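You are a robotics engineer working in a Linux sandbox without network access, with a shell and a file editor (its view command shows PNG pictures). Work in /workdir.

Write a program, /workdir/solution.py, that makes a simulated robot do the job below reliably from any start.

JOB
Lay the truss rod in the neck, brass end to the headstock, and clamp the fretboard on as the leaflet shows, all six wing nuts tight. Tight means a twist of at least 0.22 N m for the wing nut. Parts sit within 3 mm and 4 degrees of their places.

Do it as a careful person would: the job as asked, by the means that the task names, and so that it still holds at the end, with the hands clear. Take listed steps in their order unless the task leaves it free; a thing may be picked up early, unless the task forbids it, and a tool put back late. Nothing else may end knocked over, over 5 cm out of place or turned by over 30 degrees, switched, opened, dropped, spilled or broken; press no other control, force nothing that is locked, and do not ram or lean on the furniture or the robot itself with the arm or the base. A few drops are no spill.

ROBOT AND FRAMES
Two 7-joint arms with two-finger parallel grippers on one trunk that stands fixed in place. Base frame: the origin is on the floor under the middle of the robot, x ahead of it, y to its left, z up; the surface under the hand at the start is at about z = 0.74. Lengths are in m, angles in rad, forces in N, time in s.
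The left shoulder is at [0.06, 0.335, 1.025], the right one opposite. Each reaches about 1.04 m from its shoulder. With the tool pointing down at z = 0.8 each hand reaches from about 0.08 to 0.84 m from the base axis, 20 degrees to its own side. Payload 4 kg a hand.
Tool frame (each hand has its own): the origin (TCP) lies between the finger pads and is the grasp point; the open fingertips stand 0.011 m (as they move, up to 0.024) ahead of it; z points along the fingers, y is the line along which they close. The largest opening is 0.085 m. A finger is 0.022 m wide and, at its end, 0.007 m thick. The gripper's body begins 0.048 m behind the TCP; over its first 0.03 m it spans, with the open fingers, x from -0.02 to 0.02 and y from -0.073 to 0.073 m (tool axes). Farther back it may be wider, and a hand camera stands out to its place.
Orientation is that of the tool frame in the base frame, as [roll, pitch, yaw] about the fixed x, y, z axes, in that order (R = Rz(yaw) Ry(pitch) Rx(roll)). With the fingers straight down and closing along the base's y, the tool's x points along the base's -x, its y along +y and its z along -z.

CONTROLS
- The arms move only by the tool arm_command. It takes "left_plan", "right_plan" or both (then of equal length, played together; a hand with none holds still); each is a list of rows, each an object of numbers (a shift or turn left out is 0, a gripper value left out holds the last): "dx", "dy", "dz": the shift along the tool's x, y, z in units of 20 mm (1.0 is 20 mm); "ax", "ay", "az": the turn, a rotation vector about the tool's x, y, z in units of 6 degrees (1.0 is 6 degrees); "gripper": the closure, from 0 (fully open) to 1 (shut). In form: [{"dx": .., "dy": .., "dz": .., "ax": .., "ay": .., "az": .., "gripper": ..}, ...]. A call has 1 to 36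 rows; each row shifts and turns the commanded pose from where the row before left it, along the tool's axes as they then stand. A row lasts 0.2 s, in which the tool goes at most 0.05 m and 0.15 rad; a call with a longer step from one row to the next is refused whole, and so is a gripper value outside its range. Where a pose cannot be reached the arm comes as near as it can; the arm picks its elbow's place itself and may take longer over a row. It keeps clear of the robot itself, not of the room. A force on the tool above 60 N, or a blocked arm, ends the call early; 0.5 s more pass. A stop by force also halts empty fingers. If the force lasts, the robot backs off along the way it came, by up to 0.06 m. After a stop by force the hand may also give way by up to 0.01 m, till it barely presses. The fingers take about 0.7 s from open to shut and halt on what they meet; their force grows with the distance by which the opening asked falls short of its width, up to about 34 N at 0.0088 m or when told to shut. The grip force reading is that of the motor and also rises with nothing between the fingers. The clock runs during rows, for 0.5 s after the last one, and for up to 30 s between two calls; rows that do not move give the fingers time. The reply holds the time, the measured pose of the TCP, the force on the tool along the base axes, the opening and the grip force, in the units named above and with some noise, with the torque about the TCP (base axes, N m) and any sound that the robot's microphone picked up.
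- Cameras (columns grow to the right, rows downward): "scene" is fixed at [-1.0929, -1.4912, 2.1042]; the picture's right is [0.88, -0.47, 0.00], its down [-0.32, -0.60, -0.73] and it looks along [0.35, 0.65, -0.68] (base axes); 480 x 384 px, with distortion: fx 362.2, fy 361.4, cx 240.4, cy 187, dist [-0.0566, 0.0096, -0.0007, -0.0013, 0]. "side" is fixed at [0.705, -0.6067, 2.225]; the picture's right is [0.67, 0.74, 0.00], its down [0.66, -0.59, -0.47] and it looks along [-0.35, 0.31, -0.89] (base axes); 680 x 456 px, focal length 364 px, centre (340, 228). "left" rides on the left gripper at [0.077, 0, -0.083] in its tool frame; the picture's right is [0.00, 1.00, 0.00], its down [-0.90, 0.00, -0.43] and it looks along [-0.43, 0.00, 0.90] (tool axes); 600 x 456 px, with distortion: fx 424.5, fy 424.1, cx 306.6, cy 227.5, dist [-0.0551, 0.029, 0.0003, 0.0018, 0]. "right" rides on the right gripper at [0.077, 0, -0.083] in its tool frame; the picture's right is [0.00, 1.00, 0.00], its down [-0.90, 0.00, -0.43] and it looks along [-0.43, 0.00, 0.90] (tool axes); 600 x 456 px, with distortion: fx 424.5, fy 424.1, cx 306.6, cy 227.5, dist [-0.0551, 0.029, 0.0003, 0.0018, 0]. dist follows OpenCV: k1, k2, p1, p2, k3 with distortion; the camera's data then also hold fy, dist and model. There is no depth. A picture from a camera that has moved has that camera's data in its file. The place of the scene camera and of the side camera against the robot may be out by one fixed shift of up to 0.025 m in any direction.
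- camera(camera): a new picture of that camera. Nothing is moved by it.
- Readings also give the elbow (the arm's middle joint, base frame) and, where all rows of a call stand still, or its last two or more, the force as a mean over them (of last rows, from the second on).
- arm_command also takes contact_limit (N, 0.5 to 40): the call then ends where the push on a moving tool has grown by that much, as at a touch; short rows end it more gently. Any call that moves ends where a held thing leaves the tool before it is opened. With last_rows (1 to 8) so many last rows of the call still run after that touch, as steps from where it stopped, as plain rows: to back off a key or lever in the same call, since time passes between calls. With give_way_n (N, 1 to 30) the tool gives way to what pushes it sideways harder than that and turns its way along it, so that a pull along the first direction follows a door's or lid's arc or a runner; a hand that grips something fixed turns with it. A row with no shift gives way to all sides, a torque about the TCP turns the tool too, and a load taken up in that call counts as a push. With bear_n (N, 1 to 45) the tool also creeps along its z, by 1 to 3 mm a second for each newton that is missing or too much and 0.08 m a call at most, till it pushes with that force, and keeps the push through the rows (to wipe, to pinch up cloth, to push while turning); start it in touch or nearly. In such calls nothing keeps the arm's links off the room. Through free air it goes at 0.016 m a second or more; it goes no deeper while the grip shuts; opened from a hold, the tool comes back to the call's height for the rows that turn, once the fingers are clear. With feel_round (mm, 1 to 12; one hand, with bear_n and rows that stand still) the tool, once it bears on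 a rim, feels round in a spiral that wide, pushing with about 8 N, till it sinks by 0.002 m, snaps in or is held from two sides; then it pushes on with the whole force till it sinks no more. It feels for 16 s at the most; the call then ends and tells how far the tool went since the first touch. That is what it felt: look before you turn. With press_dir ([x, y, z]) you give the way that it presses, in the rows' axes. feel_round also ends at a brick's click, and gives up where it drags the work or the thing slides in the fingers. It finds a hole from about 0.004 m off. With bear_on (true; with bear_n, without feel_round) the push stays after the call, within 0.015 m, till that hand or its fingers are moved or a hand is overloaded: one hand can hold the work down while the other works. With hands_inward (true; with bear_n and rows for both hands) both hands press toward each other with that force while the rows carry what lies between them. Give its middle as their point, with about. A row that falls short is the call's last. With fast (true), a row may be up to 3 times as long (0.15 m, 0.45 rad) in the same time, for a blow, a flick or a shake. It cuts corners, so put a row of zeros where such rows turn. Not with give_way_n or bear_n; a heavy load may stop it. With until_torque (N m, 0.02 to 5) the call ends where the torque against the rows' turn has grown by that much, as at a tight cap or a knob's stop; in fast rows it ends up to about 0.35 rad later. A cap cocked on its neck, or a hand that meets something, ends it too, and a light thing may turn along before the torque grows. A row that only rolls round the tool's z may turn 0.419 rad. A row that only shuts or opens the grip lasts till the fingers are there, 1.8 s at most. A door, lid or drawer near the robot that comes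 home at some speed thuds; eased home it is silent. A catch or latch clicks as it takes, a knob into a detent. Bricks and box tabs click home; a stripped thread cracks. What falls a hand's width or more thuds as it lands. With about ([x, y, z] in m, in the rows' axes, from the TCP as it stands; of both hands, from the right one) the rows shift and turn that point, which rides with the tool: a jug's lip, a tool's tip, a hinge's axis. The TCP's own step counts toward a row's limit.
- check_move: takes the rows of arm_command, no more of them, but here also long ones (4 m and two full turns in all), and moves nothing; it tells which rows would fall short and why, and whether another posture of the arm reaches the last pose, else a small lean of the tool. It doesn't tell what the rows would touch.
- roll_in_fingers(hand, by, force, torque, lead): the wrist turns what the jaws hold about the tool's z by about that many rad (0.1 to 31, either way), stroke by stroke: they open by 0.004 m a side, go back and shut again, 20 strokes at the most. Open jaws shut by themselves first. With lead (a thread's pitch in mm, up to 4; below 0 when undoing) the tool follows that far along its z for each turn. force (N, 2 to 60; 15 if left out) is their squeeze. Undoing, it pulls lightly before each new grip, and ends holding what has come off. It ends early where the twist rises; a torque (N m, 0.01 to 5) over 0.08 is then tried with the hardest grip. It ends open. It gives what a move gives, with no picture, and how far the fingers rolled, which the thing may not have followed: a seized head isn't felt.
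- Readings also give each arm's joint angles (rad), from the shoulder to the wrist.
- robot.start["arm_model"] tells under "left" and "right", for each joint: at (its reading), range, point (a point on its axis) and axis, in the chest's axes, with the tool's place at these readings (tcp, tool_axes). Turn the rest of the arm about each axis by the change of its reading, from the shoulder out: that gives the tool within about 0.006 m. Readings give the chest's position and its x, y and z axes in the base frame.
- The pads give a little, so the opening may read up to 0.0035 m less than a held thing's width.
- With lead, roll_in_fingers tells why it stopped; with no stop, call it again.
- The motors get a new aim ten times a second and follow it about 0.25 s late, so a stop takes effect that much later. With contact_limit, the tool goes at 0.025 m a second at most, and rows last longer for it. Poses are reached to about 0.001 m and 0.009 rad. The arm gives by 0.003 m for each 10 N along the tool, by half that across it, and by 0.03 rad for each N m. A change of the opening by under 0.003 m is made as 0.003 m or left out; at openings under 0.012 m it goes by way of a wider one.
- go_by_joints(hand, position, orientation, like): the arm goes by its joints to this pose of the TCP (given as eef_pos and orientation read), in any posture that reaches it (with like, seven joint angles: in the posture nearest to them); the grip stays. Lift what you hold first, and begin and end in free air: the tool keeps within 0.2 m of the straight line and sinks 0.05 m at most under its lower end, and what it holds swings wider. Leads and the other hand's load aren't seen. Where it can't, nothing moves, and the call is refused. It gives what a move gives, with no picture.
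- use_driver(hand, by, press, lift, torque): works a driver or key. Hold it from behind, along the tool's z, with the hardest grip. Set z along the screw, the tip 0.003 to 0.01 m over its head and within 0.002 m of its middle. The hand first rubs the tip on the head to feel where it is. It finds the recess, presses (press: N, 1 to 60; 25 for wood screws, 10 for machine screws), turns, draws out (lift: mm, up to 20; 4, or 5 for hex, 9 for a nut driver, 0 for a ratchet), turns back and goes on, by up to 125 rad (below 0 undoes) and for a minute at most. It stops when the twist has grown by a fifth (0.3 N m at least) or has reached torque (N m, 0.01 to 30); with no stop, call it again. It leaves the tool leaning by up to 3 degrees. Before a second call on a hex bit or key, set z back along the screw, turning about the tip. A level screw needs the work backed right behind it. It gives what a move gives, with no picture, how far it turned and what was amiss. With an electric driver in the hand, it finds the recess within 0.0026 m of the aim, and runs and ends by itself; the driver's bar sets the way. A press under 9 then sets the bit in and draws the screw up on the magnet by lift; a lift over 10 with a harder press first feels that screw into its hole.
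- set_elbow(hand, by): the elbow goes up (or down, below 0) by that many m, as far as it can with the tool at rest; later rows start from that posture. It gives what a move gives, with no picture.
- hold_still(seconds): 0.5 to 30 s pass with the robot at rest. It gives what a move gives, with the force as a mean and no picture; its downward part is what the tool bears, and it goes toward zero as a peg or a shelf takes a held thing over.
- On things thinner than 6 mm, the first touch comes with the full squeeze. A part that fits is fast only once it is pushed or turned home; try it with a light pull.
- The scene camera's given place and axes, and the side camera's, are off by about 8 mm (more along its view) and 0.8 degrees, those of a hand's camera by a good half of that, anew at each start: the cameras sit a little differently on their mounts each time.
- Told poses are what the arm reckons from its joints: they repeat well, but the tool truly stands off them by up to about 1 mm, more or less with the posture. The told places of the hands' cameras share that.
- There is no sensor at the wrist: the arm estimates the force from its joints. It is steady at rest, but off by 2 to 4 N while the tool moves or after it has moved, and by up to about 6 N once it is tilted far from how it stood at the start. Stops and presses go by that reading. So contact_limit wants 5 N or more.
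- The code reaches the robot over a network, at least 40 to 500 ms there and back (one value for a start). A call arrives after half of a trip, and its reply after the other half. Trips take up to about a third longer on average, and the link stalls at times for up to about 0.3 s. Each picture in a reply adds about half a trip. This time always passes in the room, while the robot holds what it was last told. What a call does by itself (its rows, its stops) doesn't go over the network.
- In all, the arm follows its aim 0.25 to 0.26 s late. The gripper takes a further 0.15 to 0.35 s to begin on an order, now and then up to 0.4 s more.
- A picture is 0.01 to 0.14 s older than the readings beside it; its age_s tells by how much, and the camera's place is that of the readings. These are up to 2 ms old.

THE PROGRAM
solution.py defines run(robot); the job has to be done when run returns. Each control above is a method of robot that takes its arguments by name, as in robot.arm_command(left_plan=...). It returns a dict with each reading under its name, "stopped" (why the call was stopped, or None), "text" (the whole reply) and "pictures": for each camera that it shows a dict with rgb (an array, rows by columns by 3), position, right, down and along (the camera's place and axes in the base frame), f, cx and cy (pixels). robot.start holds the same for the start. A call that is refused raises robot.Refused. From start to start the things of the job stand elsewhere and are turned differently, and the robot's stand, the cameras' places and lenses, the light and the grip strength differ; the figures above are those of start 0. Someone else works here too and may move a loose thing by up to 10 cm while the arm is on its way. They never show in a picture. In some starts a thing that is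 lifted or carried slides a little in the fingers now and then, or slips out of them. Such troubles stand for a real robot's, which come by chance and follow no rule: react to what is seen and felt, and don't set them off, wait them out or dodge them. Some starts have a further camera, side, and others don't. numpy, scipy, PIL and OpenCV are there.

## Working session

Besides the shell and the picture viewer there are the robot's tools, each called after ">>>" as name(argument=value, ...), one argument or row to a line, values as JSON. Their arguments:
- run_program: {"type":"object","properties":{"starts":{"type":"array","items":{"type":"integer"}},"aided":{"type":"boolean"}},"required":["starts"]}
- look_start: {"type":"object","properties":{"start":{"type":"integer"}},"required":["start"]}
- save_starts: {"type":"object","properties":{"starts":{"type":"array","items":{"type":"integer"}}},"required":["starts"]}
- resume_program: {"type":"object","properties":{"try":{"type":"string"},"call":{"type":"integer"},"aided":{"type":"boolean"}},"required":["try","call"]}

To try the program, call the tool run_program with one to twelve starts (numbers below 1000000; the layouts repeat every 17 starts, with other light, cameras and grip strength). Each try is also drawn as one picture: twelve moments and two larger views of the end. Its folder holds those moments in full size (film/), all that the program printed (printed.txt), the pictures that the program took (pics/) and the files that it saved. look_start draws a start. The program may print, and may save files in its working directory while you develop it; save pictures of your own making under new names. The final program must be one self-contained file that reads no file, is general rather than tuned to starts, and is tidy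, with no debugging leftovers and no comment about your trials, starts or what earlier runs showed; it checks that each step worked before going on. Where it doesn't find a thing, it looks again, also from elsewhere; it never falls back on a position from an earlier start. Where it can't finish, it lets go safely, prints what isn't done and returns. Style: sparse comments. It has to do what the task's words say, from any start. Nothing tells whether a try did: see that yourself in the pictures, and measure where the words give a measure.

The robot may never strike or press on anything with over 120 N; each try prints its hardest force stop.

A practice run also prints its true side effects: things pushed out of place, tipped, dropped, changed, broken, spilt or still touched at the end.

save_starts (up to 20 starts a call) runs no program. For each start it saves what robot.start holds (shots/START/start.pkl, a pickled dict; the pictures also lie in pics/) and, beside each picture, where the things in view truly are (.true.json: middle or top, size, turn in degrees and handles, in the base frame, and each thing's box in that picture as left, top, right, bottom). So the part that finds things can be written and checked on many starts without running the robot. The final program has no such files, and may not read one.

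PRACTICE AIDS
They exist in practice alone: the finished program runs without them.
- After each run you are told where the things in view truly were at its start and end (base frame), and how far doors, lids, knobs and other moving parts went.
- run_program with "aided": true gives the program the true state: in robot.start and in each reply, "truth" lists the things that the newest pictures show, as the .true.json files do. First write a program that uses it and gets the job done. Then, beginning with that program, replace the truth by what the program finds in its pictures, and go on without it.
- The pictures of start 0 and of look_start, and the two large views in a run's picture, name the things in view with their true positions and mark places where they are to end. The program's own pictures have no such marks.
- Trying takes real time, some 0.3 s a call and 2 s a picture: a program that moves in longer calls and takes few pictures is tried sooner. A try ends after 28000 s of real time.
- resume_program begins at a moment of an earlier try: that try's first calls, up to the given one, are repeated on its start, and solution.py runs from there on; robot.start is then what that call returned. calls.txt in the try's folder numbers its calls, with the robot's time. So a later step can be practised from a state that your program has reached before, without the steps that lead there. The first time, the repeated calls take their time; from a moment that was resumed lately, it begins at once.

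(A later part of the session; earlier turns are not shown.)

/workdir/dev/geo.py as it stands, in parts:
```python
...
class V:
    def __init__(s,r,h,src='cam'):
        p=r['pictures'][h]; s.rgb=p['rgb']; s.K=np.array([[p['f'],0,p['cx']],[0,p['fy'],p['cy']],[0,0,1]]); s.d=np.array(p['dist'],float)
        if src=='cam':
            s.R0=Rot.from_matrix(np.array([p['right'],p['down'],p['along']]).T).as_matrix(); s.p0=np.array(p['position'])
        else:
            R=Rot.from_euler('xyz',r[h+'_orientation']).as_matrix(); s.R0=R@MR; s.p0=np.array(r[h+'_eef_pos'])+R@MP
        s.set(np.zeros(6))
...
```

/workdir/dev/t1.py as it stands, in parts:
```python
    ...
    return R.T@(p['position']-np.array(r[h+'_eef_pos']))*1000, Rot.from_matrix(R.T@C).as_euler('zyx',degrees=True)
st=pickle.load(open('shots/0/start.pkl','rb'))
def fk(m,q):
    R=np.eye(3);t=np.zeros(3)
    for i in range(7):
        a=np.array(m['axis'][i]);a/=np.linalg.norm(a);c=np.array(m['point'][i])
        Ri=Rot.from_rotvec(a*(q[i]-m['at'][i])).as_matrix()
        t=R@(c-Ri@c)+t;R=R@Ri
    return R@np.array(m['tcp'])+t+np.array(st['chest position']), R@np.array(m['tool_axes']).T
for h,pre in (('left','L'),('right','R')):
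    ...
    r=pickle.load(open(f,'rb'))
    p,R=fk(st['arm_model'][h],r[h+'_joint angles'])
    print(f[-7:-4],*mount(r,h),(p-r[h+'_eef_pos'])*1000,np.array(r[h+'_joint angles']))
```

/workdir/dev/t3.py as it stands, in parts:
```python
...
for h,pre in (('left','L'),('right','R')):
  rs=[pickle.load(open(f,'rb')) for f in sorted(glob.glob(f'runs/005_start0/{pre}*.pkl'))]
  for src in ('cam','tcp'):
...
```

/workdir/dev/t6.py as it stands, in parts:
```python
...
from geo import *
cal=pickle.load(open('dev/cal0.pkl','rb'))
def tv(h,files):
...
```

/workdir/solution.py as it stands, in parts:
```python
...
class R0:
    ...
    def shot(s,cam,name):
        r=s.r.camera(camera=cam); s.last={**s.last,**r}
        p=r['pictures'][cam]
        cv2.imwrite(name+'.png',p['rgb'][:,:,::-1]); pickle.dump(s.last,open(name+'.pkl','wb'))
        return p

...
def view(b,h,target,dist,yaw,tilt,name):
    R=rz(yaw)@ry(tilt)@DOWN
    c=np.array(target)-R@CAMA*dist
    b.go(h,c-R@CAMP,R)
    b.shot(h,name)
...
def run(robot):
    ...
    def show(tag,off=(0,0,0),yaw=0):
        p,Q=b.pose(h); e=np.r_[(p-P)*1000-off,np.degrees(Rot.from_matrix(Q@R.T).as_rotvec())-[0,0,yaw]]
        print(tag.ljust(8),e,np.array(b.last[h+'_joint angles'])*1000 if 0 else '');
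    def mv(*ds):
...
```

```bash
cd /workdir; mkdir -p src; cat > src/a_geometry.py <<'E'
"""Lay a truss rod in a guitar neck and clamp the fretboard on. Lengths are in mm, angles in rad."""
import itertools
from collections import namedtuple

import cv2
import numpy as np
from scipy import ndimage
from scipy.spatial.transform import Rotation

X, Y, Z = np.eye(3)
DEG = np.pi / 180
DOWN = np.diag([-1.0, 1.0, -1.0])


class Trouble(Exception):
    """A step did not work."""


# ---------------------------------------------------------------- geometry

def rot(vector):
    return Rotation.from_rotvec(np.asarray(vector, float)).as_matrix()


def rotvec(matrix):
    return Rotation.from_matrix(matrix[:3, :3]).as_rotvec()


def frame(position=(0, 0, 0), axes=np.eye(3)):
    pose = np.eye(4)
    pose[:3, :3], pose[:3, 3] = axes, position
    return pose


def flat(x, y, z, yaw):
    return frame((x, y, z), rot(Z * yaw))


def inv(pose):
    return frame(-pose[:3, :3].T @ pose[:3, 3], pose[:3, :3].T)


def carry(pose, points):
    return np.asarray(points, float) @ pose[:3, :3].T + pose[:3, 3]


def shifted(pose, shift):
    return frame(shift) @ pose


def nudged(pose, change):
    """The pose shifted and turned about its own origin, along the axes that it is given in."""
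    return frame(pose[:3, 3] + change[:3], rot(change[3:]) @ pose[:3, :3])


def difference(pose, other):
    """The change by which other has to be nudged to become pose."""
    return np.r_[pose[:3, 3] - other[:3, 3], rotvec(pose[:3, :3] @ other[:3, :3].T)]


def heading(pose):
    return np.arctan2(pose[1, 0], pose[0, 0])


def wrap(angle, period=2 * np.pi):
    return (angle + period / 2) % period - period / 2


def norm(vectors):
    return np.linalg.norm(vectors, axis=-1)


def unit(vectors):
    vectors = np.asarray(vectors, float)
    return vectors / np.maximum(norm(vectors), 1e-9)[..., None]


def angle_between(a, b):
    return np.arccos(np.clip(unit(a) @ unit(b), -1, 1))


def swing(a, b):
    """The least rotation that takes direction a to direction b."""
    return rot(unit(np.cross(a, b)) * angle_between(a, b))


class Box:
    def __init__(self, low, high, pose=np.eye(4)):
        low, high = np.minimum(low, high), np.maximum(low, high)
        self.half = (high - low) / 2
        self.pose = pose @ frame((low + high) / 2)

    def placed(self, pose):
        return Box(-self.half, self.half, pose @ self.pose)

    def distance(self, points):
        gap = np.abs(carry(inv(self.pose), points)) - self.half
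        return norm(np.maximum(gap, 0)) + np.minimum(gap.max(-1), 0)

    def corners(self):
        return carry(self.pose, self.half * list(itertools.product((-1, 1), repeat=3)))

    def surface(self, step):
        ticks = [np.linspace(-h, h, int(2 * h / step) + 2) for h in self.half]
        grid = np.stack(np.meshgrid(*ticks), -1).reshape(-1, 3)
        return carry(self.pose, grid[(np.abs(grid) >= self.half - 1e-6).any(1)])

    def hides(self, eye, points, margin=0.0):
        to_box = inv(self.pose)
        start = carry(to_box, eye)
        way = carry(to_box, points) - start
        way[np.abs(way) < 1e-9] = 1e-9
        a, b = (-self.half - margin - start) / way, (self.half + margin - start) / way
        enter, leave = np.minimum(a, b).max(1), np.maximum(a, b).min(1)
        return (enter < leave) & (enter < 1) & (leave > 0)


def fingertip(opening):
    """How far the fingertips stand ahead of the TCP."""
    return 24 - 0.93 * (57.15 - np.sqrt(57.15 ** 2 - (opening / 2 - 5) ** 2))


def finger_boxes(opening):
    tip, side = fingertip(opening), opening / 2
    boxes = []
    for s in (-1, 1):
        boxes += [Box((-11, s * side, tip - 38), (11, s * (side + 7), tip)),
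                  Box((-8, s * (side + 6), tip - 42), (8, s * (side + 14), tip - 12)),
                  Box((-14, s * side, tip - 56), (14, s * (side + 22), tip - 40)),
                  Box((-20, s * side, tip - 85), (20, s * (side + 36), tip - 54))]
    return boxes


HAND_BODY = [Box((-22, -48, -80), (22, 48, -48)), Box((-42, -48, -310), (42, 48, -76)),
             Box((30, -28, -125), (108, 28, -68))]
E
cat > src/b_views.py <<'E'


# ---------------------------------------------------------------- pictures and edge fitting

MOUNT = frame((77, 0, -83), Rotation.from_euler("zy", (90, -25.5), degrees=True).as_matrix())

# Colour changes across an edge, in a picture that is balanced so that the bench is (1, 1, 1).
DARKER = np.array([-1, -1, -1]) / 3
LESS_RED = np.array([-1.0, 1, 0])
LESS_BLUE = np.array([1.0, 0, -1])
LESS_YELLOW = np.array([0, -1.0, 1])
ANY = np.zeros(3)


class View:
    """A hand camera's picture. Its place follows the arm's calibration."""

    def __init__(self, arm, picture):
        self.arm, self.opening, self.rgb = arm, arm.opening, picture["rgb"]
        axes = np.array([picture["right"], picture["down"], picture["along"]], float).T
        self.told = frame(np.array(picture["position"]) * 1000, rot(rotvec(axes))) @ inv(MOUNT)
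        self.focal = np.array([picture["f"], picture.get("fy", picture["f"])])
        self.centre = np.array([picture["cx"], picture["cy"]])
        self.lens = np.array(picture.get("dist", np.zeros(5)), float)
        self.size = np.array(self.rgb.shape[1::-1])
        self.fix = np.eye(4)

    @property
    def tool(self):
        return self.arm.base @ self.told @ self.fix

    @property
    def camera(self):
        return self.tool @ self.arm.mount

    @property
    def image(self):
        return self.rgb.astype(np.float32) / self.arm.bench_colour

    def pixels(self, local):
        k1, k2, p1, p2, k3 = self.lens
        x, y = np.clip(local[..., :2] / np.maximum(local[..., 2:], 1), -2, 2).T
        r2 = x * x + y * y
        gain = 1 + r2 * (k1 + r2 * (k2 + r2 * k3))
        bent = np.array([x * gain + 2 * p1 * x * y + p2 * (r2 + 2 * x * x),
                         y * gain + 2 * p2 * x * y + p1 * (r2 + 2 * y * y)]).T
        return bent * self.focal + self.centre

    def project(self, points):
        return self.pixels(carry(inv(self.camera), points))

    def sees(self, points, blockers=(), border=4, fingers=True):
        uv = self.project(points)
        free = ((uv > border) & (uv < self.size - 1 - border)).all(-1)
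        if fingers:
            blockers = [*blockers, *(box.placed(self.tool) for box in finger_boxes(self.opening))]
        for box in blockers:
            free[free] = ~box.hides(self.camera[:3, 3], points[free], 1.2)
        return free


def sample(image, uv):
    uv = uv.astype(np.float32)
    return cv2.remap(image, uv[..., 0], uv[..., 1], cv2.INTER_LINEAR, borderMode=cv2.BORDER_REPLICATE)


# Points on edges: the face's normal, the normal of the face beyond the edge, the colour change
# from the one to the other, and whether the edge counts only where it is an outline.
Edges = namedtuple("Edges", "point along face beyond colour outline")


def edges_at(points, along, face, beyond, colour, outline):
    columns = [np.broadcast_to(np.asarray(c, float), points.shape) for c in (along, face, beyond, colour)]
    return Edges(points, *columns, np.full(len(points), outline))


def line(a, b, face, beyond, colour, step=6.0, outline=False):
    a, b = np.array(a, float), np.array(b, float)
    count = max(2, int(norm(b - a) / step))
    points = a + (b - a) * ((np.arange(count) + 0.5) / count)[:, None]
    return edges_at(points, unit(b - a), face, beyond, colour, outline)


def ring(centre, radius, colour, hole=False, count=16, face=Z, outline=False):
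    angles = np.arange(count) * 2 * np.pi / count
    out = np.c_[np.cos(angles), np.sin(angles), 0 * angles]
    return edges_at(np.add(centre, out * radius), np.cross(Z, out), face, -out if hole else out, colour, outline)


def polygon(corners, z, colour, step=6.0, face=Z, outline=False):
    """The rim of a level face whose corners run anticlockwise."""
    ends = [np.array([x, y, z], float) for x, y in corners]
    return join(*(line(a + unit(b - a) * 2, b - unit(b - a) * 2, face, unit(np.cross(b - a, Z)), colour, step, outline)
                  for a, b in zip(ends, ends[1:] + ends[:1])))


def rectangle(x0, x1, half):
    return [(x0, -half), (x1, -half), (x1, half), (x0, half)]


def flanks(eye, foot, length, radius, colour, step=2.0):
    """The two outlines of an upright cylinder as seen from eye."""
    way = (eye - foot) * (1, 1, 0)
    cosine = min(radius / max(norm(way), 1e-6), 0.99)
    outs = [unit(way) * cosine + s * np.cross(Z, unit(way)) * np.sqrt(1 - cosine ** 2) for s in (-1, 1)]
    return join(*(line(foot + out * radius, foot + out * radius + Z * length, unit(way), out, colour, step)
                  for out in outs))


def join(*parts):
    return Edges(*(np.concatenate(column) for column in zip(*parts)))


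def pick(edges, keep):
    return Edges(*(column[keep] for column in edges))


class Trace:
    """How strongly a picture shows a shape's edges near where a pose puts them. Without a pose the shape is the hand's."""

    def __init__(self, view, shape, pose, reach, blockers=()):
        self.view = view
        placed = view.tool if pose is None else pose
        eye = carry(inv(placed), view.camera[:3, 3])
        edges = shape(eye) if callable(shape) else shape
        sight = unit(eye - edges.point)
        front, behind = (sight * edges.face).sum(1), (sight * edges.beyond).sum(1)
        keep = np.where(edges.outline, front * behind < 0, front > 0.1)
        keep &= view.sees(carry(placed, edges.point), blockers, fingers=pose is not None)
        edges, front, behind = pick(edges, keep), front[keep], behind[keep]
        self.edges, self.points = edges, edges.point
        if not len(self.points):
            return
        self.uv = view.project(carry(placed, edges.point))
        along = unit(view.project(carry(placed, edges.point + edges.along * 0.1)) - self.uv)
        outward = np.where((front > 0)[:, None], edges.beyond, edges.face)
        out = view.project(carry(placed, edges.point + outward * 0.1)) - self.uv
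        self.across = along[:, ::-1] * (1, -1)
        self.across *= np.sign((self.across * out).sum(1))[:, None]
        self.offsets = np.arange(-2 * int(reach + 3), 2 * int(reach + 3) + 1) / 2
        image = view.image
        spots = self.uv[:, None] + self.across[:, None] * self.offsets[:, None]
        profile = sum(sample(image, spots + along[:, None] * k) for k in (-1, 0, 1)) / 3
        slope = 2 * ndimage.gaussian_filter1d(profile, 1.6, axis=1, order=1)
        signed = (slope * edges.colour[:, None]).sum(2)
        strength = np.where(edges.colour.any(1)[:, None], signed, norm(slope) / 1.7)
        self.strength = np.maximum(strength, 0)
        self.level = ndimage.gaussian_filter1d(profile.mean(2), 4, axis=1) + 0.25
        self.settle(reach)

    def settle(self, reach):
        """Take the clearest edge near each point."""
        s = self.strength
        peak = np.zeros(s.shape, bool)
        peak[:, 2:-2] = (s[:, 2:-2] >= s[:, 1:-3]) & (s[:, 2:-2] > s[:, 3:-1])
        worth = s * peak * np.exp(-0.7 * (self.offsets / reach) ** 2) * (np.abs(self.offsets) <= reach)
        rows, best = np.arange(len(s)), np.clip(worth.argmax(1), 1, s.shape[1] - 2)
        a, b, c = s[rows, best - 1], s[rows, best], s[rows, best + 1]
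        self.found = self.offsets[best] + np.clip(0.25 * (c - a) / np.maximum(2 * b - a - c, 1e-9), -0.25, 0.25)
        self.weight = np.clip((b / self.level[rows, best] - 0.008) / 0.03, 0, 1) * (worth.max(1) > 0)

    def travel(self, pose):
        """How far across their edges the points move in the picture if the shape has this pose."""
        uv = self.view.project(carry(self.view.tool if pose is None else pose, self.points))
        return ((uv - self.uv) * self.across).sum(1)

    def misses(self, pose):
        return self.travel(pose) - self.found

    def agreement(self, pose, within=1.2):
        return (np.abs(self.misses(pose)) < within) * np.minimum(2 * self.weight, 1)


def traces(views, shape, pose, reach, blockers=()):
    made = (Trace(view, shape, pose, reach, blockers) for view in views)
    return [trace for trace in made if len(trace.points)]


def solve(misses, weights, spread, scale, start=None, rounds=4):
    """Robust least squares for parameters that are expected within spread of zero."""
    spread = np.asarray(spread, float)
    x = np.zeros(len(spread)) if start is None else start / np.maximum(spread, 1e-12)
    for _ in range(rounds):
        r = misses(x * spread)
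        slopes = np.array([(misses((x + 1e-3 * e) * spread) - r) / 1e-3 if s else 0 * r
                           for e, s in zip(np.eye(len(x)), spread)]).T
        step = np.zeros(len(x))
        for _ in range(4):
            w = 0.5 * weights / (1 + ((r + slopes @ step) / scale) ** 2)
            step = np.linalg.solve(slopes.T @ (w[:, None] * slopes) + np.eye(len(x)), -slopes.T @ (w * r) - x)
        x += step
    return x * spread


def search(views, shape, pose, span, blockers=()):
    """The best pose on a grid of level shifts and turns; span gives their extent along, across and round."""
    distance = min(norm(view.camera[:3, 3] - pose[:3, 3]) for view in views)
    pixel = distance / views[0].focal[0]
    found = traces(views, shape, pose, 4, blockers)
    if not found:
        return pose
    lever = max(norm(trace.points[:, :2]).max() for trace in found)
    extent = np.array([span[0], span[1], span[2] * lever])
    found = traces(views, shape, pose, min(norm(extent) / pixel + 2, 70), blockers)
    moves = [np.r_[pose[:3, 0], 0, 0, 0], np.r_[pose[:3, 1], 0, 0, 0], np.r_[0, 0, 0, Z / lever]]
    step = max(1.5 * pixel, extent.max() / 10)
    grid = np.array(list(itertools.product(*(np.arange(-(e // step), e // step + 1) * step for e in extent))))
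    score = np.zeros(len(grid))
    for trace in found:
        slopes = np.array([trace.travel(nudged(pose, move)) for move in moves])
        seen = np.minimum(trace.strength / trace.level / 0.06, 1)
        seen = ndimage.gaussian_filter1d(ndimage.maximum_filter1d(seen, 1 + 2 * int(step / pixel), axis=1), 1.5, axis=1)
        index = np.clip(np.round(2 * (grid @ slopes - trace.offsets[0])), 0, seen.shape[1] - 1).astype(int)
        score += seen[np.arange(len(seen)), index].sum(1)
    return nudged(pose, grid[np.argmax(score * (1 - 0.02 * norm(grid) / extent.max()))] @ moves)


def refine(views, shape, pose, spread, blockers=(), reaches=(5, 3, 2)):
    """Fit a pose to the edges. Returns it with the share of the edges in view that agree."""
    change, found = np.zeros(6), []
    for reach in reaches:
        found = traces(views, shape, nudged(pose, change), reach, blockers)
        if not found:
            return pose, 0.0
        change = solve(lambda c: np.concatenate([t.misses(nudged(pose, c)) for t in found]),
                       np.concatenate([t.weight for t in found]), spread, reach / 4, change, 2)
    pose = nudged(pose, change)
    agree = np.concatenate([t.agreement(pose) for t in found])
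    return pose, agree.sum() / max(len(agree), 20)
E
cat > src/c_parts.py <<'E'


# ---------------------------------------------------------------- the parts
# A part's frame lies in the middle of its top face, with x along it (toward the headstock) and z up.

NECK_TOP = 47.5
PIN_HOLES = np.array([(-195.0, 12, 0), (195, -12, 0)])
CHANNEL = (-204.5, 222.5, 3.5)
STUD_TOP = 53.5
STUDS = np.array([(x, y, STUD_TOP) for x in (-150, 0, 150) for y in (48, -48)], float)
TAPER = [(-235, -28.3), (235, -21), (235, 21), (-235, 28.3)]

NECK = join(polygon(rectangle(*CHANNEL)[::-1], 0, DARKER, 5),
            *(line((x, -2.2, 0), (x, 2.2, 0), Z, X * s, DARKER, 1) for x, s in ((CHANNEL[0], 1), (CHANNEL[1], -1))),
            *(ring(hole, 2.8, DARKER, hole=True, count=24) for hole in PIN_HOLES),
            pick(*(lambda e: (e, e.point[:, 0] < 234))(polygon(TAPER, 0, LESS_RED, 8, outline=True))))

FINGERS = join(*(part for s in (-1, 1) for part in (
    line((11, s * 43.9, -24), (11, s * 43.9, 4), X, -s * Y, DARKER, 2),
    line((11, s * 49, -24), (11, s * 49, -3), X, s * Y, DARKER, 2),
    line((11, s * 44.8, -26.4), (11, s * 48.2, -26.4), X, -Z, DARKER, 0.7),
    line((10, s * 43.5, 8.7), (10, s * 48, 8.7), X, Z, -DARKER, 0.7),
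    line((-5, s * 42.5, 10.8), (5, s * 42.5, 10.8), -s * Y, Z, -DARKER, 1.5),
    line((-11, s * 42.5, -18), (-11, s * 42.5, 4), -s * Y, -X, -DARKER, 2))))
E
cat > dev/build.py <<'E'
import glob,sys
s=''.join(open(f).read() for f in sorted(glob.glob('/workdir/src/*.py')))
open('/workdir/dev/sol.py','w').write(s)
if len(sys.argv)>1:
    if sys.argv[1]!='final': s+='\n\n'+''.join(open('/workdir/dev/'+a).read() for a in sys.argv[1:])
    open('/workdir/solution.py','w').write(s)
E
cat > dev/t7.py <<'E'
import sys,pickle,glob; sys.path.insert(0,'dev')
from sol import *
np.set_printoptions(precision=2,suppress=True,linewidth=200)
st=pickle.load(open('shots/0/start.pkl','rb'))
class A: pass
def jac(m,q):
    R=np.eye(3);t=np.zeros(3);out=[]
    for i in range(7):
        a=unit(m['axis'][i]);c=np.array(m['point'][i])*1000
        out.append((R@a,R@c+t+np.array(st['chest position'])*1000))
        Ri=rot(a*(q[i]-m['at'][i])); t=R@(c-Ri@c)+t;R=R@Ri
    return out
for h,pre in (('left','L'),('right','R')):
  for mode in ('rigid','joints'):
    a=A(); a.opening=85;a.base=np.eye(4);a.mount=MOUNT;a.bench_colour=np.float32([165,146,117])
    rs=[pickle.load(open(f,'rb')) for f in sorted(glob.glob(f'runs/005_start0/{pre}*.pkl'))]
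    vs=[View(a,r['pictures'][h]) for r in rs]
    J=[jac(st['arm_model'][h],r[h+'_joint angles']) for r in rs]
    jig0=flat(557,105,787.5,np.pi/2)
    cal=pickle.load(open('dev/cal0.pkl','rb'))[h,'cam']; 
    x=np.r_[MOUNT[:3,:3]@cal[:3]*1000,MOUNT[:3,:3]@cal[3:],np.zeros(13)]
    def put(x):
        a.mount=nudged(MOUNT,x[:6])
        for v,j in zip(vs,J):
            d=sum(dq*np.r_[np.cross(ax,v.told[:3,3]-c),ax] for dq,(ax,c) in zip(x[12:],j))
            v.fix=inv(v.told)@nudged(v.told,d)
        return nudged(jig0,x[6:12])
    for reach in (8,4,2,2):
        jig=put(x)
        T=traces(vs,NECK,jig,reach); F=traces(vs[:6],FINGERS,None,reach)
        def miss(x):
            j=put(x); return np.concatenate([t.misses(j) for t in T]+[t.misses(None) for t in F])
        w=np.concatenate([t.weight for t in T]+[t.weight*1e-3 for t in F])
        x=solve(miss,w,[6]*3+[.01]*3+[10,10,10,.002,.002,.02]+[.002*(mode=='joints')]*7,reach/4,x,2)
    jig=put(x)
    r=np.concatenate([t.misses(jig)[t.weight>.5] for t in T])
    print(h,mode,'mount',x[:3],x[3:6]/DEG,'jig',x[6:9],x[9:12]/DEG,'dq',x[12:]*1000,'med',np.median(np.abs(r)))
    def groups(TT,pose):
        G={}
        for t in TT:
            m=t.misses(pose); sc=norm(carry(t.view.tool if pose is None else pose,t.points)-t.view.camera[:3,3])/424
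            for p,b,c,mm,w in zip(t.points,t.edges.beyond,t.edges.colour,m*sc,t.weight):
                if pose is None: k=(tuple(np.round(b)),round(p[1]/1.0) if abs(b[2])<.5 else (round(p[2]),np.sign(p[1])))
                else: k=('hole' if min(norm(PIN_HOLES-p))<3 else 'ch' if c[2] else 'out',round(p[0]/150),tuple(np.round(b).astype(int).tolist()) if not(min(norm(PIN_HOLES-p))<3 and np.abs(b).max()<.9) else 0)
                if w>.5:G.setdefault(k,[]).append(-mm)
        print('  ',{str(k).replace('np.float64','').replace(' ',''):round(float(np.median(v)),2) for k,v in sorted(G.items(),key=str) if len(v)>5})
    if mode=='joints': groups(T,jig); groups(F,None)
E
python3 dev/build.py; time python3 dev/t7.py
```

```text
left rigid mount [ 7.58 -0.54 -1.96] [ 0.06 -0.03 -0.39] jig [-0.27 -0.48 -1.51] [ 0.04 -0.08  0.09] dq [0. 0. 0. 0. 0. 0. 0.] med 0.2597469912202053
left joints mount [ 7.9  -0.47 -2.44] [ 0.06 -0.04 -0.42] jig [-0.14  0.02 -0.77] [ 0.04 -0.09  0.11] dq [ 0.02 -0.23 -0.41 -0.86  1.5   1.09 -0.26] med 0.23174052996836886
   {"('ch',-1,(0,-1,0))": -0.2, "('ch',-1,(0,1,0))": -0.05, "('ch',-1,(1,0,0))": 0.92, "('ch',0,(0,-1,0))": -0.19, "('ch',0,(0,1,0))": -0.08, "('ch',1,(-1,0,0))": -0.29, "('ch',1,(0,-1,0))": -0.18, "('ch',1,(0,1,0))": -0.06, "('hole',-1,0)": 0.08, "('hole',1,(-1,0,0))": 0.23, "('hole',1,(0,-1,0))": 0.04, "('hole',1,(0,1,0))": 0.08, "('hole',1,(1,0,0))": 0.0, "('hole',1,0)": 0.08, "('out',-1,(0,-1,0))": 0.2, "('out',-1,(0,1,0))": -0.26, "('out',-2,(-1,0,0))": 0.02, "('out',0,(0,-1,0))": 0.1, "('out',0,(0,1,0))": -0.2, "('out',1,(0,-1,0))": 0.07, "('out',1,(0,1,0))": -0.28, "('out',2,(0,1,0))": -0.39}
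   {'(((-0.0),(-0.0),(-1.0)),(-26,(-1.0)))': -0.36, '(((-0.0),(-0.0),(-1.0)),(-26,(1.0)))': -0.35, '(((-0.0),(-1.0),(-0.0)),-49)': -0.05, '(((-0.0),(-1.0),(-0.0)),44)': -0.47, '(((-1.0),(-0.0),(-0.0)),-42)': 0.08, '(((-1.0),(-0.0),(-0.0)),42)': -0.39, '(((0.0),(0.0),(1.0)),(11,(-1.0)))': 0.35, '(((0.0),(0.0),(1.0)),(11,(1.0)))': -0.04, '(((0.0),(0.0),(1.0)),(9,(-1.0)))': 0.45, '(((0.0),(0.0),(1.0)),(9,(1.0)))': 0.51, '(((0.0),(1.0),(0.0)),-44)': -0.01, '(((0.0),(1.0),(0.0)),49)': 0.43}
right rigid mount [ 1.84 -2.1  -1.51] [-0.23  0.48  0.06] jig [ 1.79 -1.55  0.04] [ 0.01 -0.04  0.01] dq [0. 0. 0. 0. 0. 0. 0.] med 0.282071757652627
right joints mount [ 1.97 -2.04 -1.19] [-0.24  0.44  0.07] jig [ 1.13 -0.93 -0.82] [-0.01 -0.03  0.03] dq [ 0.04  0.53 -0.67  0.87 -0.68 -0.7  -0.13] med 0.2821279121670797
   {"('ch',-1,(0,-1,0))": -0.17, "('ch',-1,(0,1,0))": -0.1, "('ch',-1,(1,0,0))": 0.83, "('ch',0,(0,-1,0))": -0.2, "('ch',0,(0,1,0))": -0.14, "('ch',1,(0,-1,0))": -0.19, "('ch',1,(0,1,0))": -0.03, "('hole',-1,(-1,0,0))": 0.22, "('hole',-1,(0,-1,0))": -0.11, "('hole',-1,(0,1,0))": 0.07, "('hole',-1,(1,0,0))": -0.08, "('hole',-1,0)": -0.01, "('out',-1,(0,-1,0))": 0.12, "('out',-1,(0,1,0))": -0.2, "('out',-2,(-1,0,0))": 0.0, "('out',0,(0,-1,0))": 0.02, "('out',0,(0,1,0))": -0.26}
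   {'(((-0.0),(-0.0),(-1.0)),(-26,(-1.0)))': 0.26, '(((-0.0),(-0.0),(-1.0)),(-26,(1.0)))': 0.35, '(((-0.0),(-1.0),(-0.0)),44)': -0.55, '(((-1.0),(-0.0),(-0.0)),-42)': 0.67, '(((-1.0),(-0.0),(-0.0)),42)': -0.57, '(((0.0),(0.0),(1.0)),(11,(1.0)))': 0.08, '(((0.0),(0.0),(1.0)),(9,(-1.0)))': 0.63, '(((0.0),(0.0),(1.0)),(9,(1.0)))': 0.61, '(((0.0),(1.0),(0.0)),-44)': 0.57, '(((0.0),(1.0),(0.0)),49)': 0.51}
real	0m5.290s
user	0m6.030s
sys	0m0.606s
```

```bash
cd /workdir; sed -i 's/^CHANNEL = .*/CHANNEL = (-203.6, 222.8, 3.6)/' src/c_parts.py
cat > src/e_arm.py <<'E'


# ---------------------------------------------------------------- the arms

UPPER_ARM, FOREARM, WRIST = 420.8, 314.3, 309.5
OPEN = 85.0


def hand_axes(camera_side, lean=0.0, toward=None):
    """Fingers down with the camera on the side of that heading, then leaning toward a heading (the same if left out)."""
    toward = camera_side if toward is None else toward
    return rot(np.array([np.sin(toward), -np.cos(toward), 0]) * lean) @ rot(Z * (camera_side + np.pi)) @ DOWN


def lean_of(pose):
    return angle_between(pose[:3, 2], -Z)


class Arm:
    def __init__(self, cell, name):
        self.cell, self.name = cell, name
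        self.side = 1 if name == "left" else -1
        self.shoulder = np.array([60.0, 335 * self.side, 1025])
        self.base, self.mount = np.eye(4), MOUNT
        self.bench_colour = np.float32([165, 146, 117])
        self.offset, self.offsets = np.zeros(3), []
        self.told_aim = self.told
        self.closure = 1 - min(self.opening / OPEN, 1)

    def reading(self, what):
        return np.array(self.cell.readings[f"{self.name}_{what}"], float)

    @property
    def told(self):
        return frame(self.reading("eef_pos") * 1000, Rotation.from_euler("xyz", self.reading("orientation")).as_matrix())

    @property
    def to_world(self):
        return self.base @ frame(self.offset)

    @property
    def tool(self):
        return self.to_world @ self.told

    @property
    def aim(self):
        return self.to_world @ self.told_aim

    @property
    def opening(self):
        return float(self.reading("width")) * 1000

    @property
    def force(self):
        return self.reading("ft_force")

    def bearing(self, point):
        return np.arctan2(*(point - self.shoulder)[1::-1])

    def level_heading(self, pose):
        return heading(swing(pose[:3, 2], -Z) @ pose[:3, :3])

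    def twist(self, pose):
        """About where the last joint stands in this pose."""
        return wrap(-self.side * (self.level_heading(pose) - self.bearing(pose[:3, 3] - WRIST * pose[:3, 2])))

    def stretch(self, pose):
        return norm(pose[:3, 3] - WRIST * pose[:3, 2] - self.shoulder)

    def reaches(self, pose, limit=720.0):
        wrist = pose[:3, 3] - WRIST * pose[:3, 2]
        span = norm(wrist - self.shoulder)
        if not 290 < span < limit or wrist[0] < 190 or wrist[2] < 850 or abs(self.twist(pose)) > 2.75:
            return False
        along = unit(wrist - self.shoulder)
        part = (UPPER_ARM ** 2 - FOREARM ** 2 + span ** 2) / (2 * span)
        elbow = self.shoulder + along * part + unit(Z - along * along[2]) * np.sqrt(UPPER_ARM ** 2 - part ** 2)
        return angle_between(wrist - elbow, pose[:3, 2]) < 1.9

    def play(self, poses, closures=None, **options):
        """Send poses as rows. Returns why the motion ended early, or None."""
        for first in range(0, len(poses), 36):
            rows, before = [], self.aim
            for k, pose in enumerate(poses[first:first + 36], first):
                step, before = inv(before) @ pose, pose
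                values = np.r_[step[:3, 3] / 20, rotvec(step) / (6 * DEG)]
                rows.append(dict(zip(("dx", "dy", "dz", "ax", "ay", "az"), values.tolist())))
                if closures is not None and closures[k] != self.closure:
                    self.closure = rows[-1]["gripper"] = closures[k]
            stopped = self.cell.call("arm_command", **{f"{self.name}_plan": rows}, **options)
            self.told_aim = inv(self.to_world) @ before
            lag = difference(self.told, self.told_aim)
            if stopped or "bear_n" in options or norm(lag[:3]) > 8 or norm(lag[3:]) > 4 * DEG:
                self.told_aim = self.told
                if stopped or "bear_n" not in options:
                    return stopped or "the arm fell short"
        return None

    def line(self, start, goal, step=40.0, turn=0.13):
        """Poses along a straight, eased way. The hand turns the way round that its last joint allows."""
        twist = self.twist(start)
        if np.array_equal(start, self.aim):
            joint = self.reading("joint angles")[6]
            twist = joint + wrap(twist - joint) if abs(twist) > 2.4 else twist
        bearings = [self.bearing(pose[:3, 3] - WRIST * pose[:3, 2]) for pose in (start, goal)]
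        first = self.level_heading(start)
        spin = wrap(bearings[1] - bearings[0]) - self.side * (self.twist(goal) - twist)
        leans = [rotvec(swing(-Z, pose[:3, 2])) for pose in (start, goal)]
        rows = max(norm(goal[:3, 3] - start[:3, 3]) / step, (abs(spin) + norm(leans[1] - leans[0])) / turn)
        pace = np.ones(max(int(np.ceil(rows)), 1))
        pace = np.r_[0.5, pace, 0.5] if rows > 1.5 else pace
        return [frame(start[:3, 3] + (goal[:3, 3] - start[:3, 3]) * s,
                      rot(leans[0] + (leans[1] - leans[0]) * s) @ hand_axes(first + spin * s))
                for s in np.cumsum(pace) / pace.sum()]

    def route(self, goals, **pace):
        poses = [self.aim]
        for goal in goals:
            poses += self.line(poses[-1], goal, **pace)
        return poses[1:]

    def move(self, *goals, opening=None, **pace):
        """Through free air."""
        poses = self.route(goals, **pace)
        stopped = self.play(poses, None if opening is None else [1 - opening / OPEN] * len(poses))
        if stopped:
            raise Trouble(f"the {self.name} hand was stopped on its way: {stopped}")
        self.told_aim = nudged(self.told_aim, 0.25 * difference(self.told, self.told_aim))

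    def look(self):
        picture = self.cell.picture(self.name)
        view = View(self, picture)
        self.offsets.append(view.told[:3, 3] - self.told[:3, 3])
        if len(self.offsets) < 16:
            self.offset = np.mean(self.offsets, 0)
        return view

    def view_poses(self, target, distance, twists, slants):
        """Poses in reach from which the camera looks at target; a slant of 0 is straight down."""
        target = np.asarray(target, float)
        for slant, twist in itertools.product(slants, twists):
            axes = hand_axes(self.bearing(target) - self.side * twist, 25.5 * DEG - slant)
            pose = frame(target - axes @ (MOUNT[:3, 3] + MOUNT[:3, 2] * distance), axes)
            if self.reaches(pose):
                yield pose
E
cat > src/f_cell.py <<'E'


# ---------------------------------------------------------------- the work cell

class Cell:
    def __init__(self, robot):
        self.robot, self.readings, self.report = robot, dict(robot.start), ""
        self.left, self.right = Arm(self, "left"), Arm(self, "right")
        self.arms = (self.left, self.right)
        self.bench = 740.0
        self.jig = None
        self.overview = []

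    def call(self, control, **arguments):
        try:
            reply = getattr(self.robot, control)(**arguments)
        except self.robot.Refused as refusal:
            raise Trouble(f"{control} was refused: {refusal}") from refusal
        self.readings.update(reply)
        self.report = reply["text"]
        return reply["stopped"]

    def picture(self, camera):
        return self.robot.camera(camera=camera)["pictures"][camera]

    def park(self, arm):
        rest = frame((330, 500 * arm.side, 1080), hand_axes(0.3 * arm.side))
        if norm(arm.aim[:3, 3] - rest[:3, 3]) > 20:
            arm.move(shifted(arm.aim, Z * max(0, 930 - arm.aim[2, 3])), rest)

    def survey(self):
        self.overview = []
        for arm in self.arms:
            for x in (690, 400):
                arm.move(next(arm.view_poses((x, 300 * arm.side, self.bench), 530, (0,), (0,))), opening=OPEN)
                self.overview.append(arm.look())
            self.park(arm)

    def calibration_views(self, arm):
        ends = carry(self.jig, [(-190, 0, 0), (205, 0, 0)])
        spots = [p for p in np.linspace(*ends, 20) if norm((p - arm.shoulder)[:2]) < 630] or [ends[int(arm.side > 0)]]
        outer, inner = (spots[-1], spots[0]) if arm is self.left else (spots[0], spots[-1])
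        views = []
        for target, distance, twist, slant in ((outer, 200, 1.7, 0.45), (inner, 230, 1.2, 0.2), (inner, 200, 0, 0),
                                               (outer, 330, 0, 0.45), (outer, 200, -0.6, 0.1), (outer, 220, -1.8, 0.45)):
            for pose in arm.view_poses(target, distance, (twist, twist / 2), (slant, 0.2, 0)):
                arm.move(shifted(pose, Z * max(0, 890 - pose[2, 3])))
                views.append(arm.look())
                break
        self.park(arm)
        return views
E
cat > src/d_find.py <<'E'


# ---------------------------------------------------------------- finding things

class Map:
    """Views laid flat on a level plane, with colours as logarithms against the bench's."""

    def __init__(self, views, z, low=(200, -800), high=(1020, 800), step=2.0):
        self.z, self.step, self.low = z, step, np.array(low, float)
        xs, ys = np.meshgrid(np.arange(low[0], high[0], step), np.arange(low[1], high[1], step), indexing="ij")
        points = np.c_[xs.ravel(), ys.ravel(), np.full(xs.size, z)]
        self.rgb, best = np.ones((*xs.shape, 3), np.float32), np.zeros(xs.shape)
        for view in views:
            uv = view.project(points).reshape(*xs.shape, 2)
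            eye = view.camera[:3, 3]
            worth = (sample(view.free_mask(), uv) > 0.99) * ((eye[2] - z) / norm(points - eye) ** 3).reshape(xs.shape)
            blur = 0.4 * step * view.focal[0] / (eye[2] - z)
            self.rgb[worth > best] = sample(cv2.GaussianBlur(view.image, (0, 0), blur), uv)[worth > best]
            best = np.maximum(best, worth)
        self.seen = best > 0
        r, g, b = np.log(self.rgb + 0.015).transpose(2, 0, 1)
        self.red, self.yellow, self.light = r - g, g - b, g

    def place(self, row, column, yaw=0.0):
        return flat(*(self.low + self.step * np.array([row, column])), self.z, yaw)

    def match(self, likeness, outline, yaws, band=8.0, count=1, apart=20.0):
        """The best places for an outline that is like that inside and unlike it in a band around, with their scores."""
        signed = (likeness * self.seen).astype(np.float32)
        half = int((norm(np.array(outline)).max() + band) / self.step) + 2
        best, turn = np.full(signed.shape, -np.inf), np.zeros(signed.shape)
        for yaw in yaws:
            corners = (np.array(outline) @ rot(Z * yaw)[:2, :2].T / self.step + half)[:, ::-1]
            inside = cv2.fillPoly(np.zeros((2 * half + 1,) * 2, np.uint8), [np.int32(corners * 16)], 1, shift=4)
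            around = (cv2.distanceTransform(1 - inside, cv2.DIST_L2, 3) <= band / self.step) - inside
            score = cv2.filter2D(signed, -1, np.float32(inside / inside.sum() - 0.5 * around / around.sum()),
                                 borderType=cv2.BORDER_CONSTANT)
            turn[score > best] = yaw
            best = np.maximum(best, score)
        found = []
        for _ in range(count):
            row, column = np.unravel_index(best.argmax(), best.shape)
            found.append((self.place(row, column, turn[row, column]), float(best[row, column])))
            cv2.circle(best, (int(column), int(row)), int(apart / self.step), -1.0, -1)
        return found


def ramp(values, none, full):
    return np.clip((values - none) / (full - none), 0, 1)


def neck_like(m):
    return ramp(m.red, 0.1, 0.18) * ramp(m.red, 0.5, 0.4) * ramp(m.light, -0.85, -0.6) * ramp(m.yellow, -0.02, 0.04)


def find_jig(views, bench):
    m = Map(views, bench + NECK_TOP)
    body = [(-235, -28), (235, -21), (275, -36), (375, -36), (375, 36), (275, 36), (235, 21), (-235, 28)]
    pose, score = m.match(neck_like(m), body, np.pi / 2 + np.arange(-12, 12.1, 1.5) * DEG)[0]
    return pose if score > 0.3 else None
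E
python3 - <<'E'
s=open('src/b_views.py').read()
s=s.replace('''

def sample(image''','''
    def free_mask(self):
        """1 where the picture shows something other than the hand's own fingers."""
        mask = np.zeros(self.rgb.shape[:2], np.float32)
        mask[2:-2, 2:-2] = 1
        for box in finger_boxes(self.opening):
            corners = self.pixels(carry(inv(self.arm.mount), Box(-box.half - 3, box.half + 3, box.pose).corners()))
            cv2.fillConvexPoly(mask, cv2.convexHull(np.int32(corners)), 0)
        return mask


def sample(image''')
open('src/b_views.py','w').write(s)
E
cat > dev/rec.py <<'E'
import pickle
np.set_printoptions(precision=2,suppress=True,linewidth=200)
def dump(name,views,**kw):
    pickle.dump(dict(views=[dict({k:x for k,x in v.__dict__.items() if k not in('arm','rgb')},png=cv2.imencode('.png',v.rgb)[1],arm=v.arm.name) for v in views],
      arms={v.arm.name:dict(base=v.arm.base,mount=v.arm.mount,bench_colour=v.arm.bench_colour) for v in views},**kw),open(name+'.pkl','wb'))
E
cat > dev/m1.py <<'E'
def run(robot):
    c=Cell(robot); c.survey()
    c.jig=find_jig(c.overview,c.bench); print('jig',c.jig[:3,3],heading(c.jig)/DEG)
    L=c.calibration_views(c.left); R=c.calibration_views(c.right)
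    print(len(L),len(R),c.left.offset,c.right.offset,np.std(c.left.offsets,0),np.std(c.right.offsets,0),c.readings['left_joint angles'],c.readings['right_joint angles'])
    dump('survey',c.overview,jig=c.jig); dump('cal',L+R,jig=c.jig)
E
python3 dev/build.py rec.py m1.py
```

```text
(no output)
```

>>> run_program(
  starts=[8,9],
  aided=true,
)

```text
start 8: the program ran to its end; ended at 81 s after 36 calls; force stops 0; side effects: none; picture: runs/008_start8/film.png
truly, at the start (base frame, m): blue truss rod middle [0.749, 0.447, 0.745], turned -92.0 degrees; slotted rosewood fretboard middle [0.678, 0.454, 0.76], turned -89.0 degrees; long maple caul middle [0.676, -0.084, 0.752], turned -87.0 degrees; brass locating pin middle [0.592, -0.127, 0.766], turned -88.0 degrees; brass locating pin middle [0.594, -0.182, 0.766], turned -88.0 degrees; red clamp bar middle [0.752, 0.149, 0.746], turned 8.0 degrees; red clamp bar middle [0.878, -0.162, 0.746], turned 103.0 degrees; red clamp bar middle [0.9, -0.238, 0.746], turned 103.0 degrees; wing nut middle [0.809, -0.071, 0.748], turned 148.0 degrees; wing nut middle [0.308, -0.003, 0.748], turned -99.0 degrees; wing nut middle [0.358, 0.126, 0.748], turned -31.0 degrees; wing nut middle [0.47, -0.25, 0.748], turned 13.0 degrees; wing nut middle [0.6, -0.3, 0.748], turned -133.0 degrees; wing nut middle [0.75, -0.221, 0.748], turned 65.0 degrees; neck clamping jig middle [0.557, 0.29, 0.79], turned -90.0 degrees; wing nut board middle [0.545, -0.156, 0.75], turned -88.0 degrees
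truly, at the end (base frame, m): blue truss rod middle [0.749, 0.447, 0.745], turned -92.0 degrees; slotted rosewood fretboard middle [0.678, 0.454, 0.76], turned -89.0 degrees; long maple caul middle [0.676, -0.084, 0.752], turned -87.0 degrees; red clamp bar middle [0.752, 0.149, 0.746], turned 8.0 degrees; red clamp bar middle [0.878, -0.162, 0.746], turned 103.0 degrees; red clamp bar middle [0.9, -0.238, 0.746], turned 103.0 degrees; wing nut middle [0.809, -0.071, 0.748], turned 148.0 degrees; wing nut middle [0.308, -0.003, 0.748], turned -99.0 degrees; wing nut middle [0.358, 0.126, 0.748], turned -31.0 degrees; wing nut middle [0.47, -0.25, 0.748], turned 13.0 degrees; wing nut middle [0.6, -0.3, 0.748], turned -133.0 degrees; wing nut middle [0.75, -0.221, 0.748], turned 65.0 degrees; short tone bar middle [0.432, -0.508, 0.747], turned 2.0 degrees; long tone bar middle [0.442, -0.552, 0.747], turned -1.0 degrees; red-marked cross brace middle [0.497, -0.598, 0.747], turned 0.0 degrees; short brace middle [0.567, -0.464, 0.745], turned 0.0 degrees
jig [552.  204.  787.5] 89.99999999999999
6 6 [-1.05 -0.03 -0.  ] [-0.85 -1.98  0.19] [0.26 0.35 0.3 ] [0.28 0.24 0.22] [0.12, 0.005, 0.703, 1.749, -0.009, 1.388, 0.281] [0.077, 0.003, 0.649, 1.747, -0.003, 1.389, 0.271]

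start 9: the program ran to its end; ended at 77 s after 36 calls; force stops 0; side effects: none; picture: runs/008_start9/film.png
truly, at the start (base frame, m): blue truss rod middle [0.752, 0.134, 0.745], turned -88.0 degrees; slotted rosewood fretboard middle [0.683, 0.141, 0.76], turned -92.0 degrees; long maple caul middle [0.685, -0.334, 0.752], turned -90.0 degrees; brass locating pin middle [0.6, -0.442, 0.766], turned -90.0 degrees; brass locating pin middle [0.6, -0.498, 0.766], turned -90.0 degrees; red clamp bar middle [0.751, -0.197, 0.746], turned 1.0 degrees; red clamp bar middle [0.769, -0.392, 0.746], turned 9.0 degrees; red clamp bar middle [0.918, -0.472, 0.746], turned 164.0 degrees; wing nut middle [0.722, -0.615, 0.748], turned 27.0 degrees; wing nut middle [0.487, -0.375, 0.75], turned -177.0 degrees; wing nut middle [0.571, -0.481, 0.757], turned -62.0 degrees; wing nut middle [0.557, -0.596, 0.748], turned 17.0 degrees; wing nut middle [0.851, -0.572, 0.748], turned 87.0 degrees; wing nut middle [0.445, -0.602, 0.748], turned 69.0 degrees; neck clamping jig middle [0.557, -0.01, 0.79], turned -90.0 degrees; wing nut board middle [0.552, -0.47, 0.75], turned -90.0 degrees
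truly, at the end (base frame, m): blue truss rod middle [0.752, 0.134, 0.745], turned -88.0 degrees; slotted rosewood fretboard middle [0.683, 0.141, 0.76], turned -92.0 degrees; long maple caul middle [0.685, -0.334, 0.752], turned -90.0 degrees; red clamp bar middle [0.751, -0.197, 0.746], turned 1.0 degrees; red clamp bar middle [0.769, -0.392, 0.746], turned 9.0 degrees; red clamp bar middle [0.918, -0.472, 0.746], turned 164.0 degrees; wing nut middle [0.487, -0.375, 0.75], turned -177.0 degrees; wing nut board middle [0.552, -0.47, 0.75], turned -90.0 degrees; hardware board middle [0.562, 0.635, 0.75], turned -90.0 degrees
jig [552.  -94.  787.5] 89.99999999999999
6 6 [0.43 0.18 0.07] [-0.23  1.97  0.28] [0.23 0.36 0.36] [0.25 0.21 0.21] [0.543, -0.007, 1.119, 1.752, 0.01, 1.395, 0.272] [0.449, 0.003, 1.049, 1.751, -0.009, 1.391, 0.304]
```

```bash
cd /workdir; ls runs; ls runs/*start9/pics | grep png | tr '\n' ' '
```

```text
002_start1
003_start0
004_start0
005_start0
006_start0
007_start0
008_start8
008_start9
000_left.png 000_right.png 000_scene.png 000_side.png 003_left.png 005_left.png 010_right.png 012_right.png 017_left.png 019_left.png 022_left.png 024_left.png 027_left.png 029_left.png 033_right.png 036_right.png 038_right.png 041_right.png 043_right.png 046_right.png 
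```

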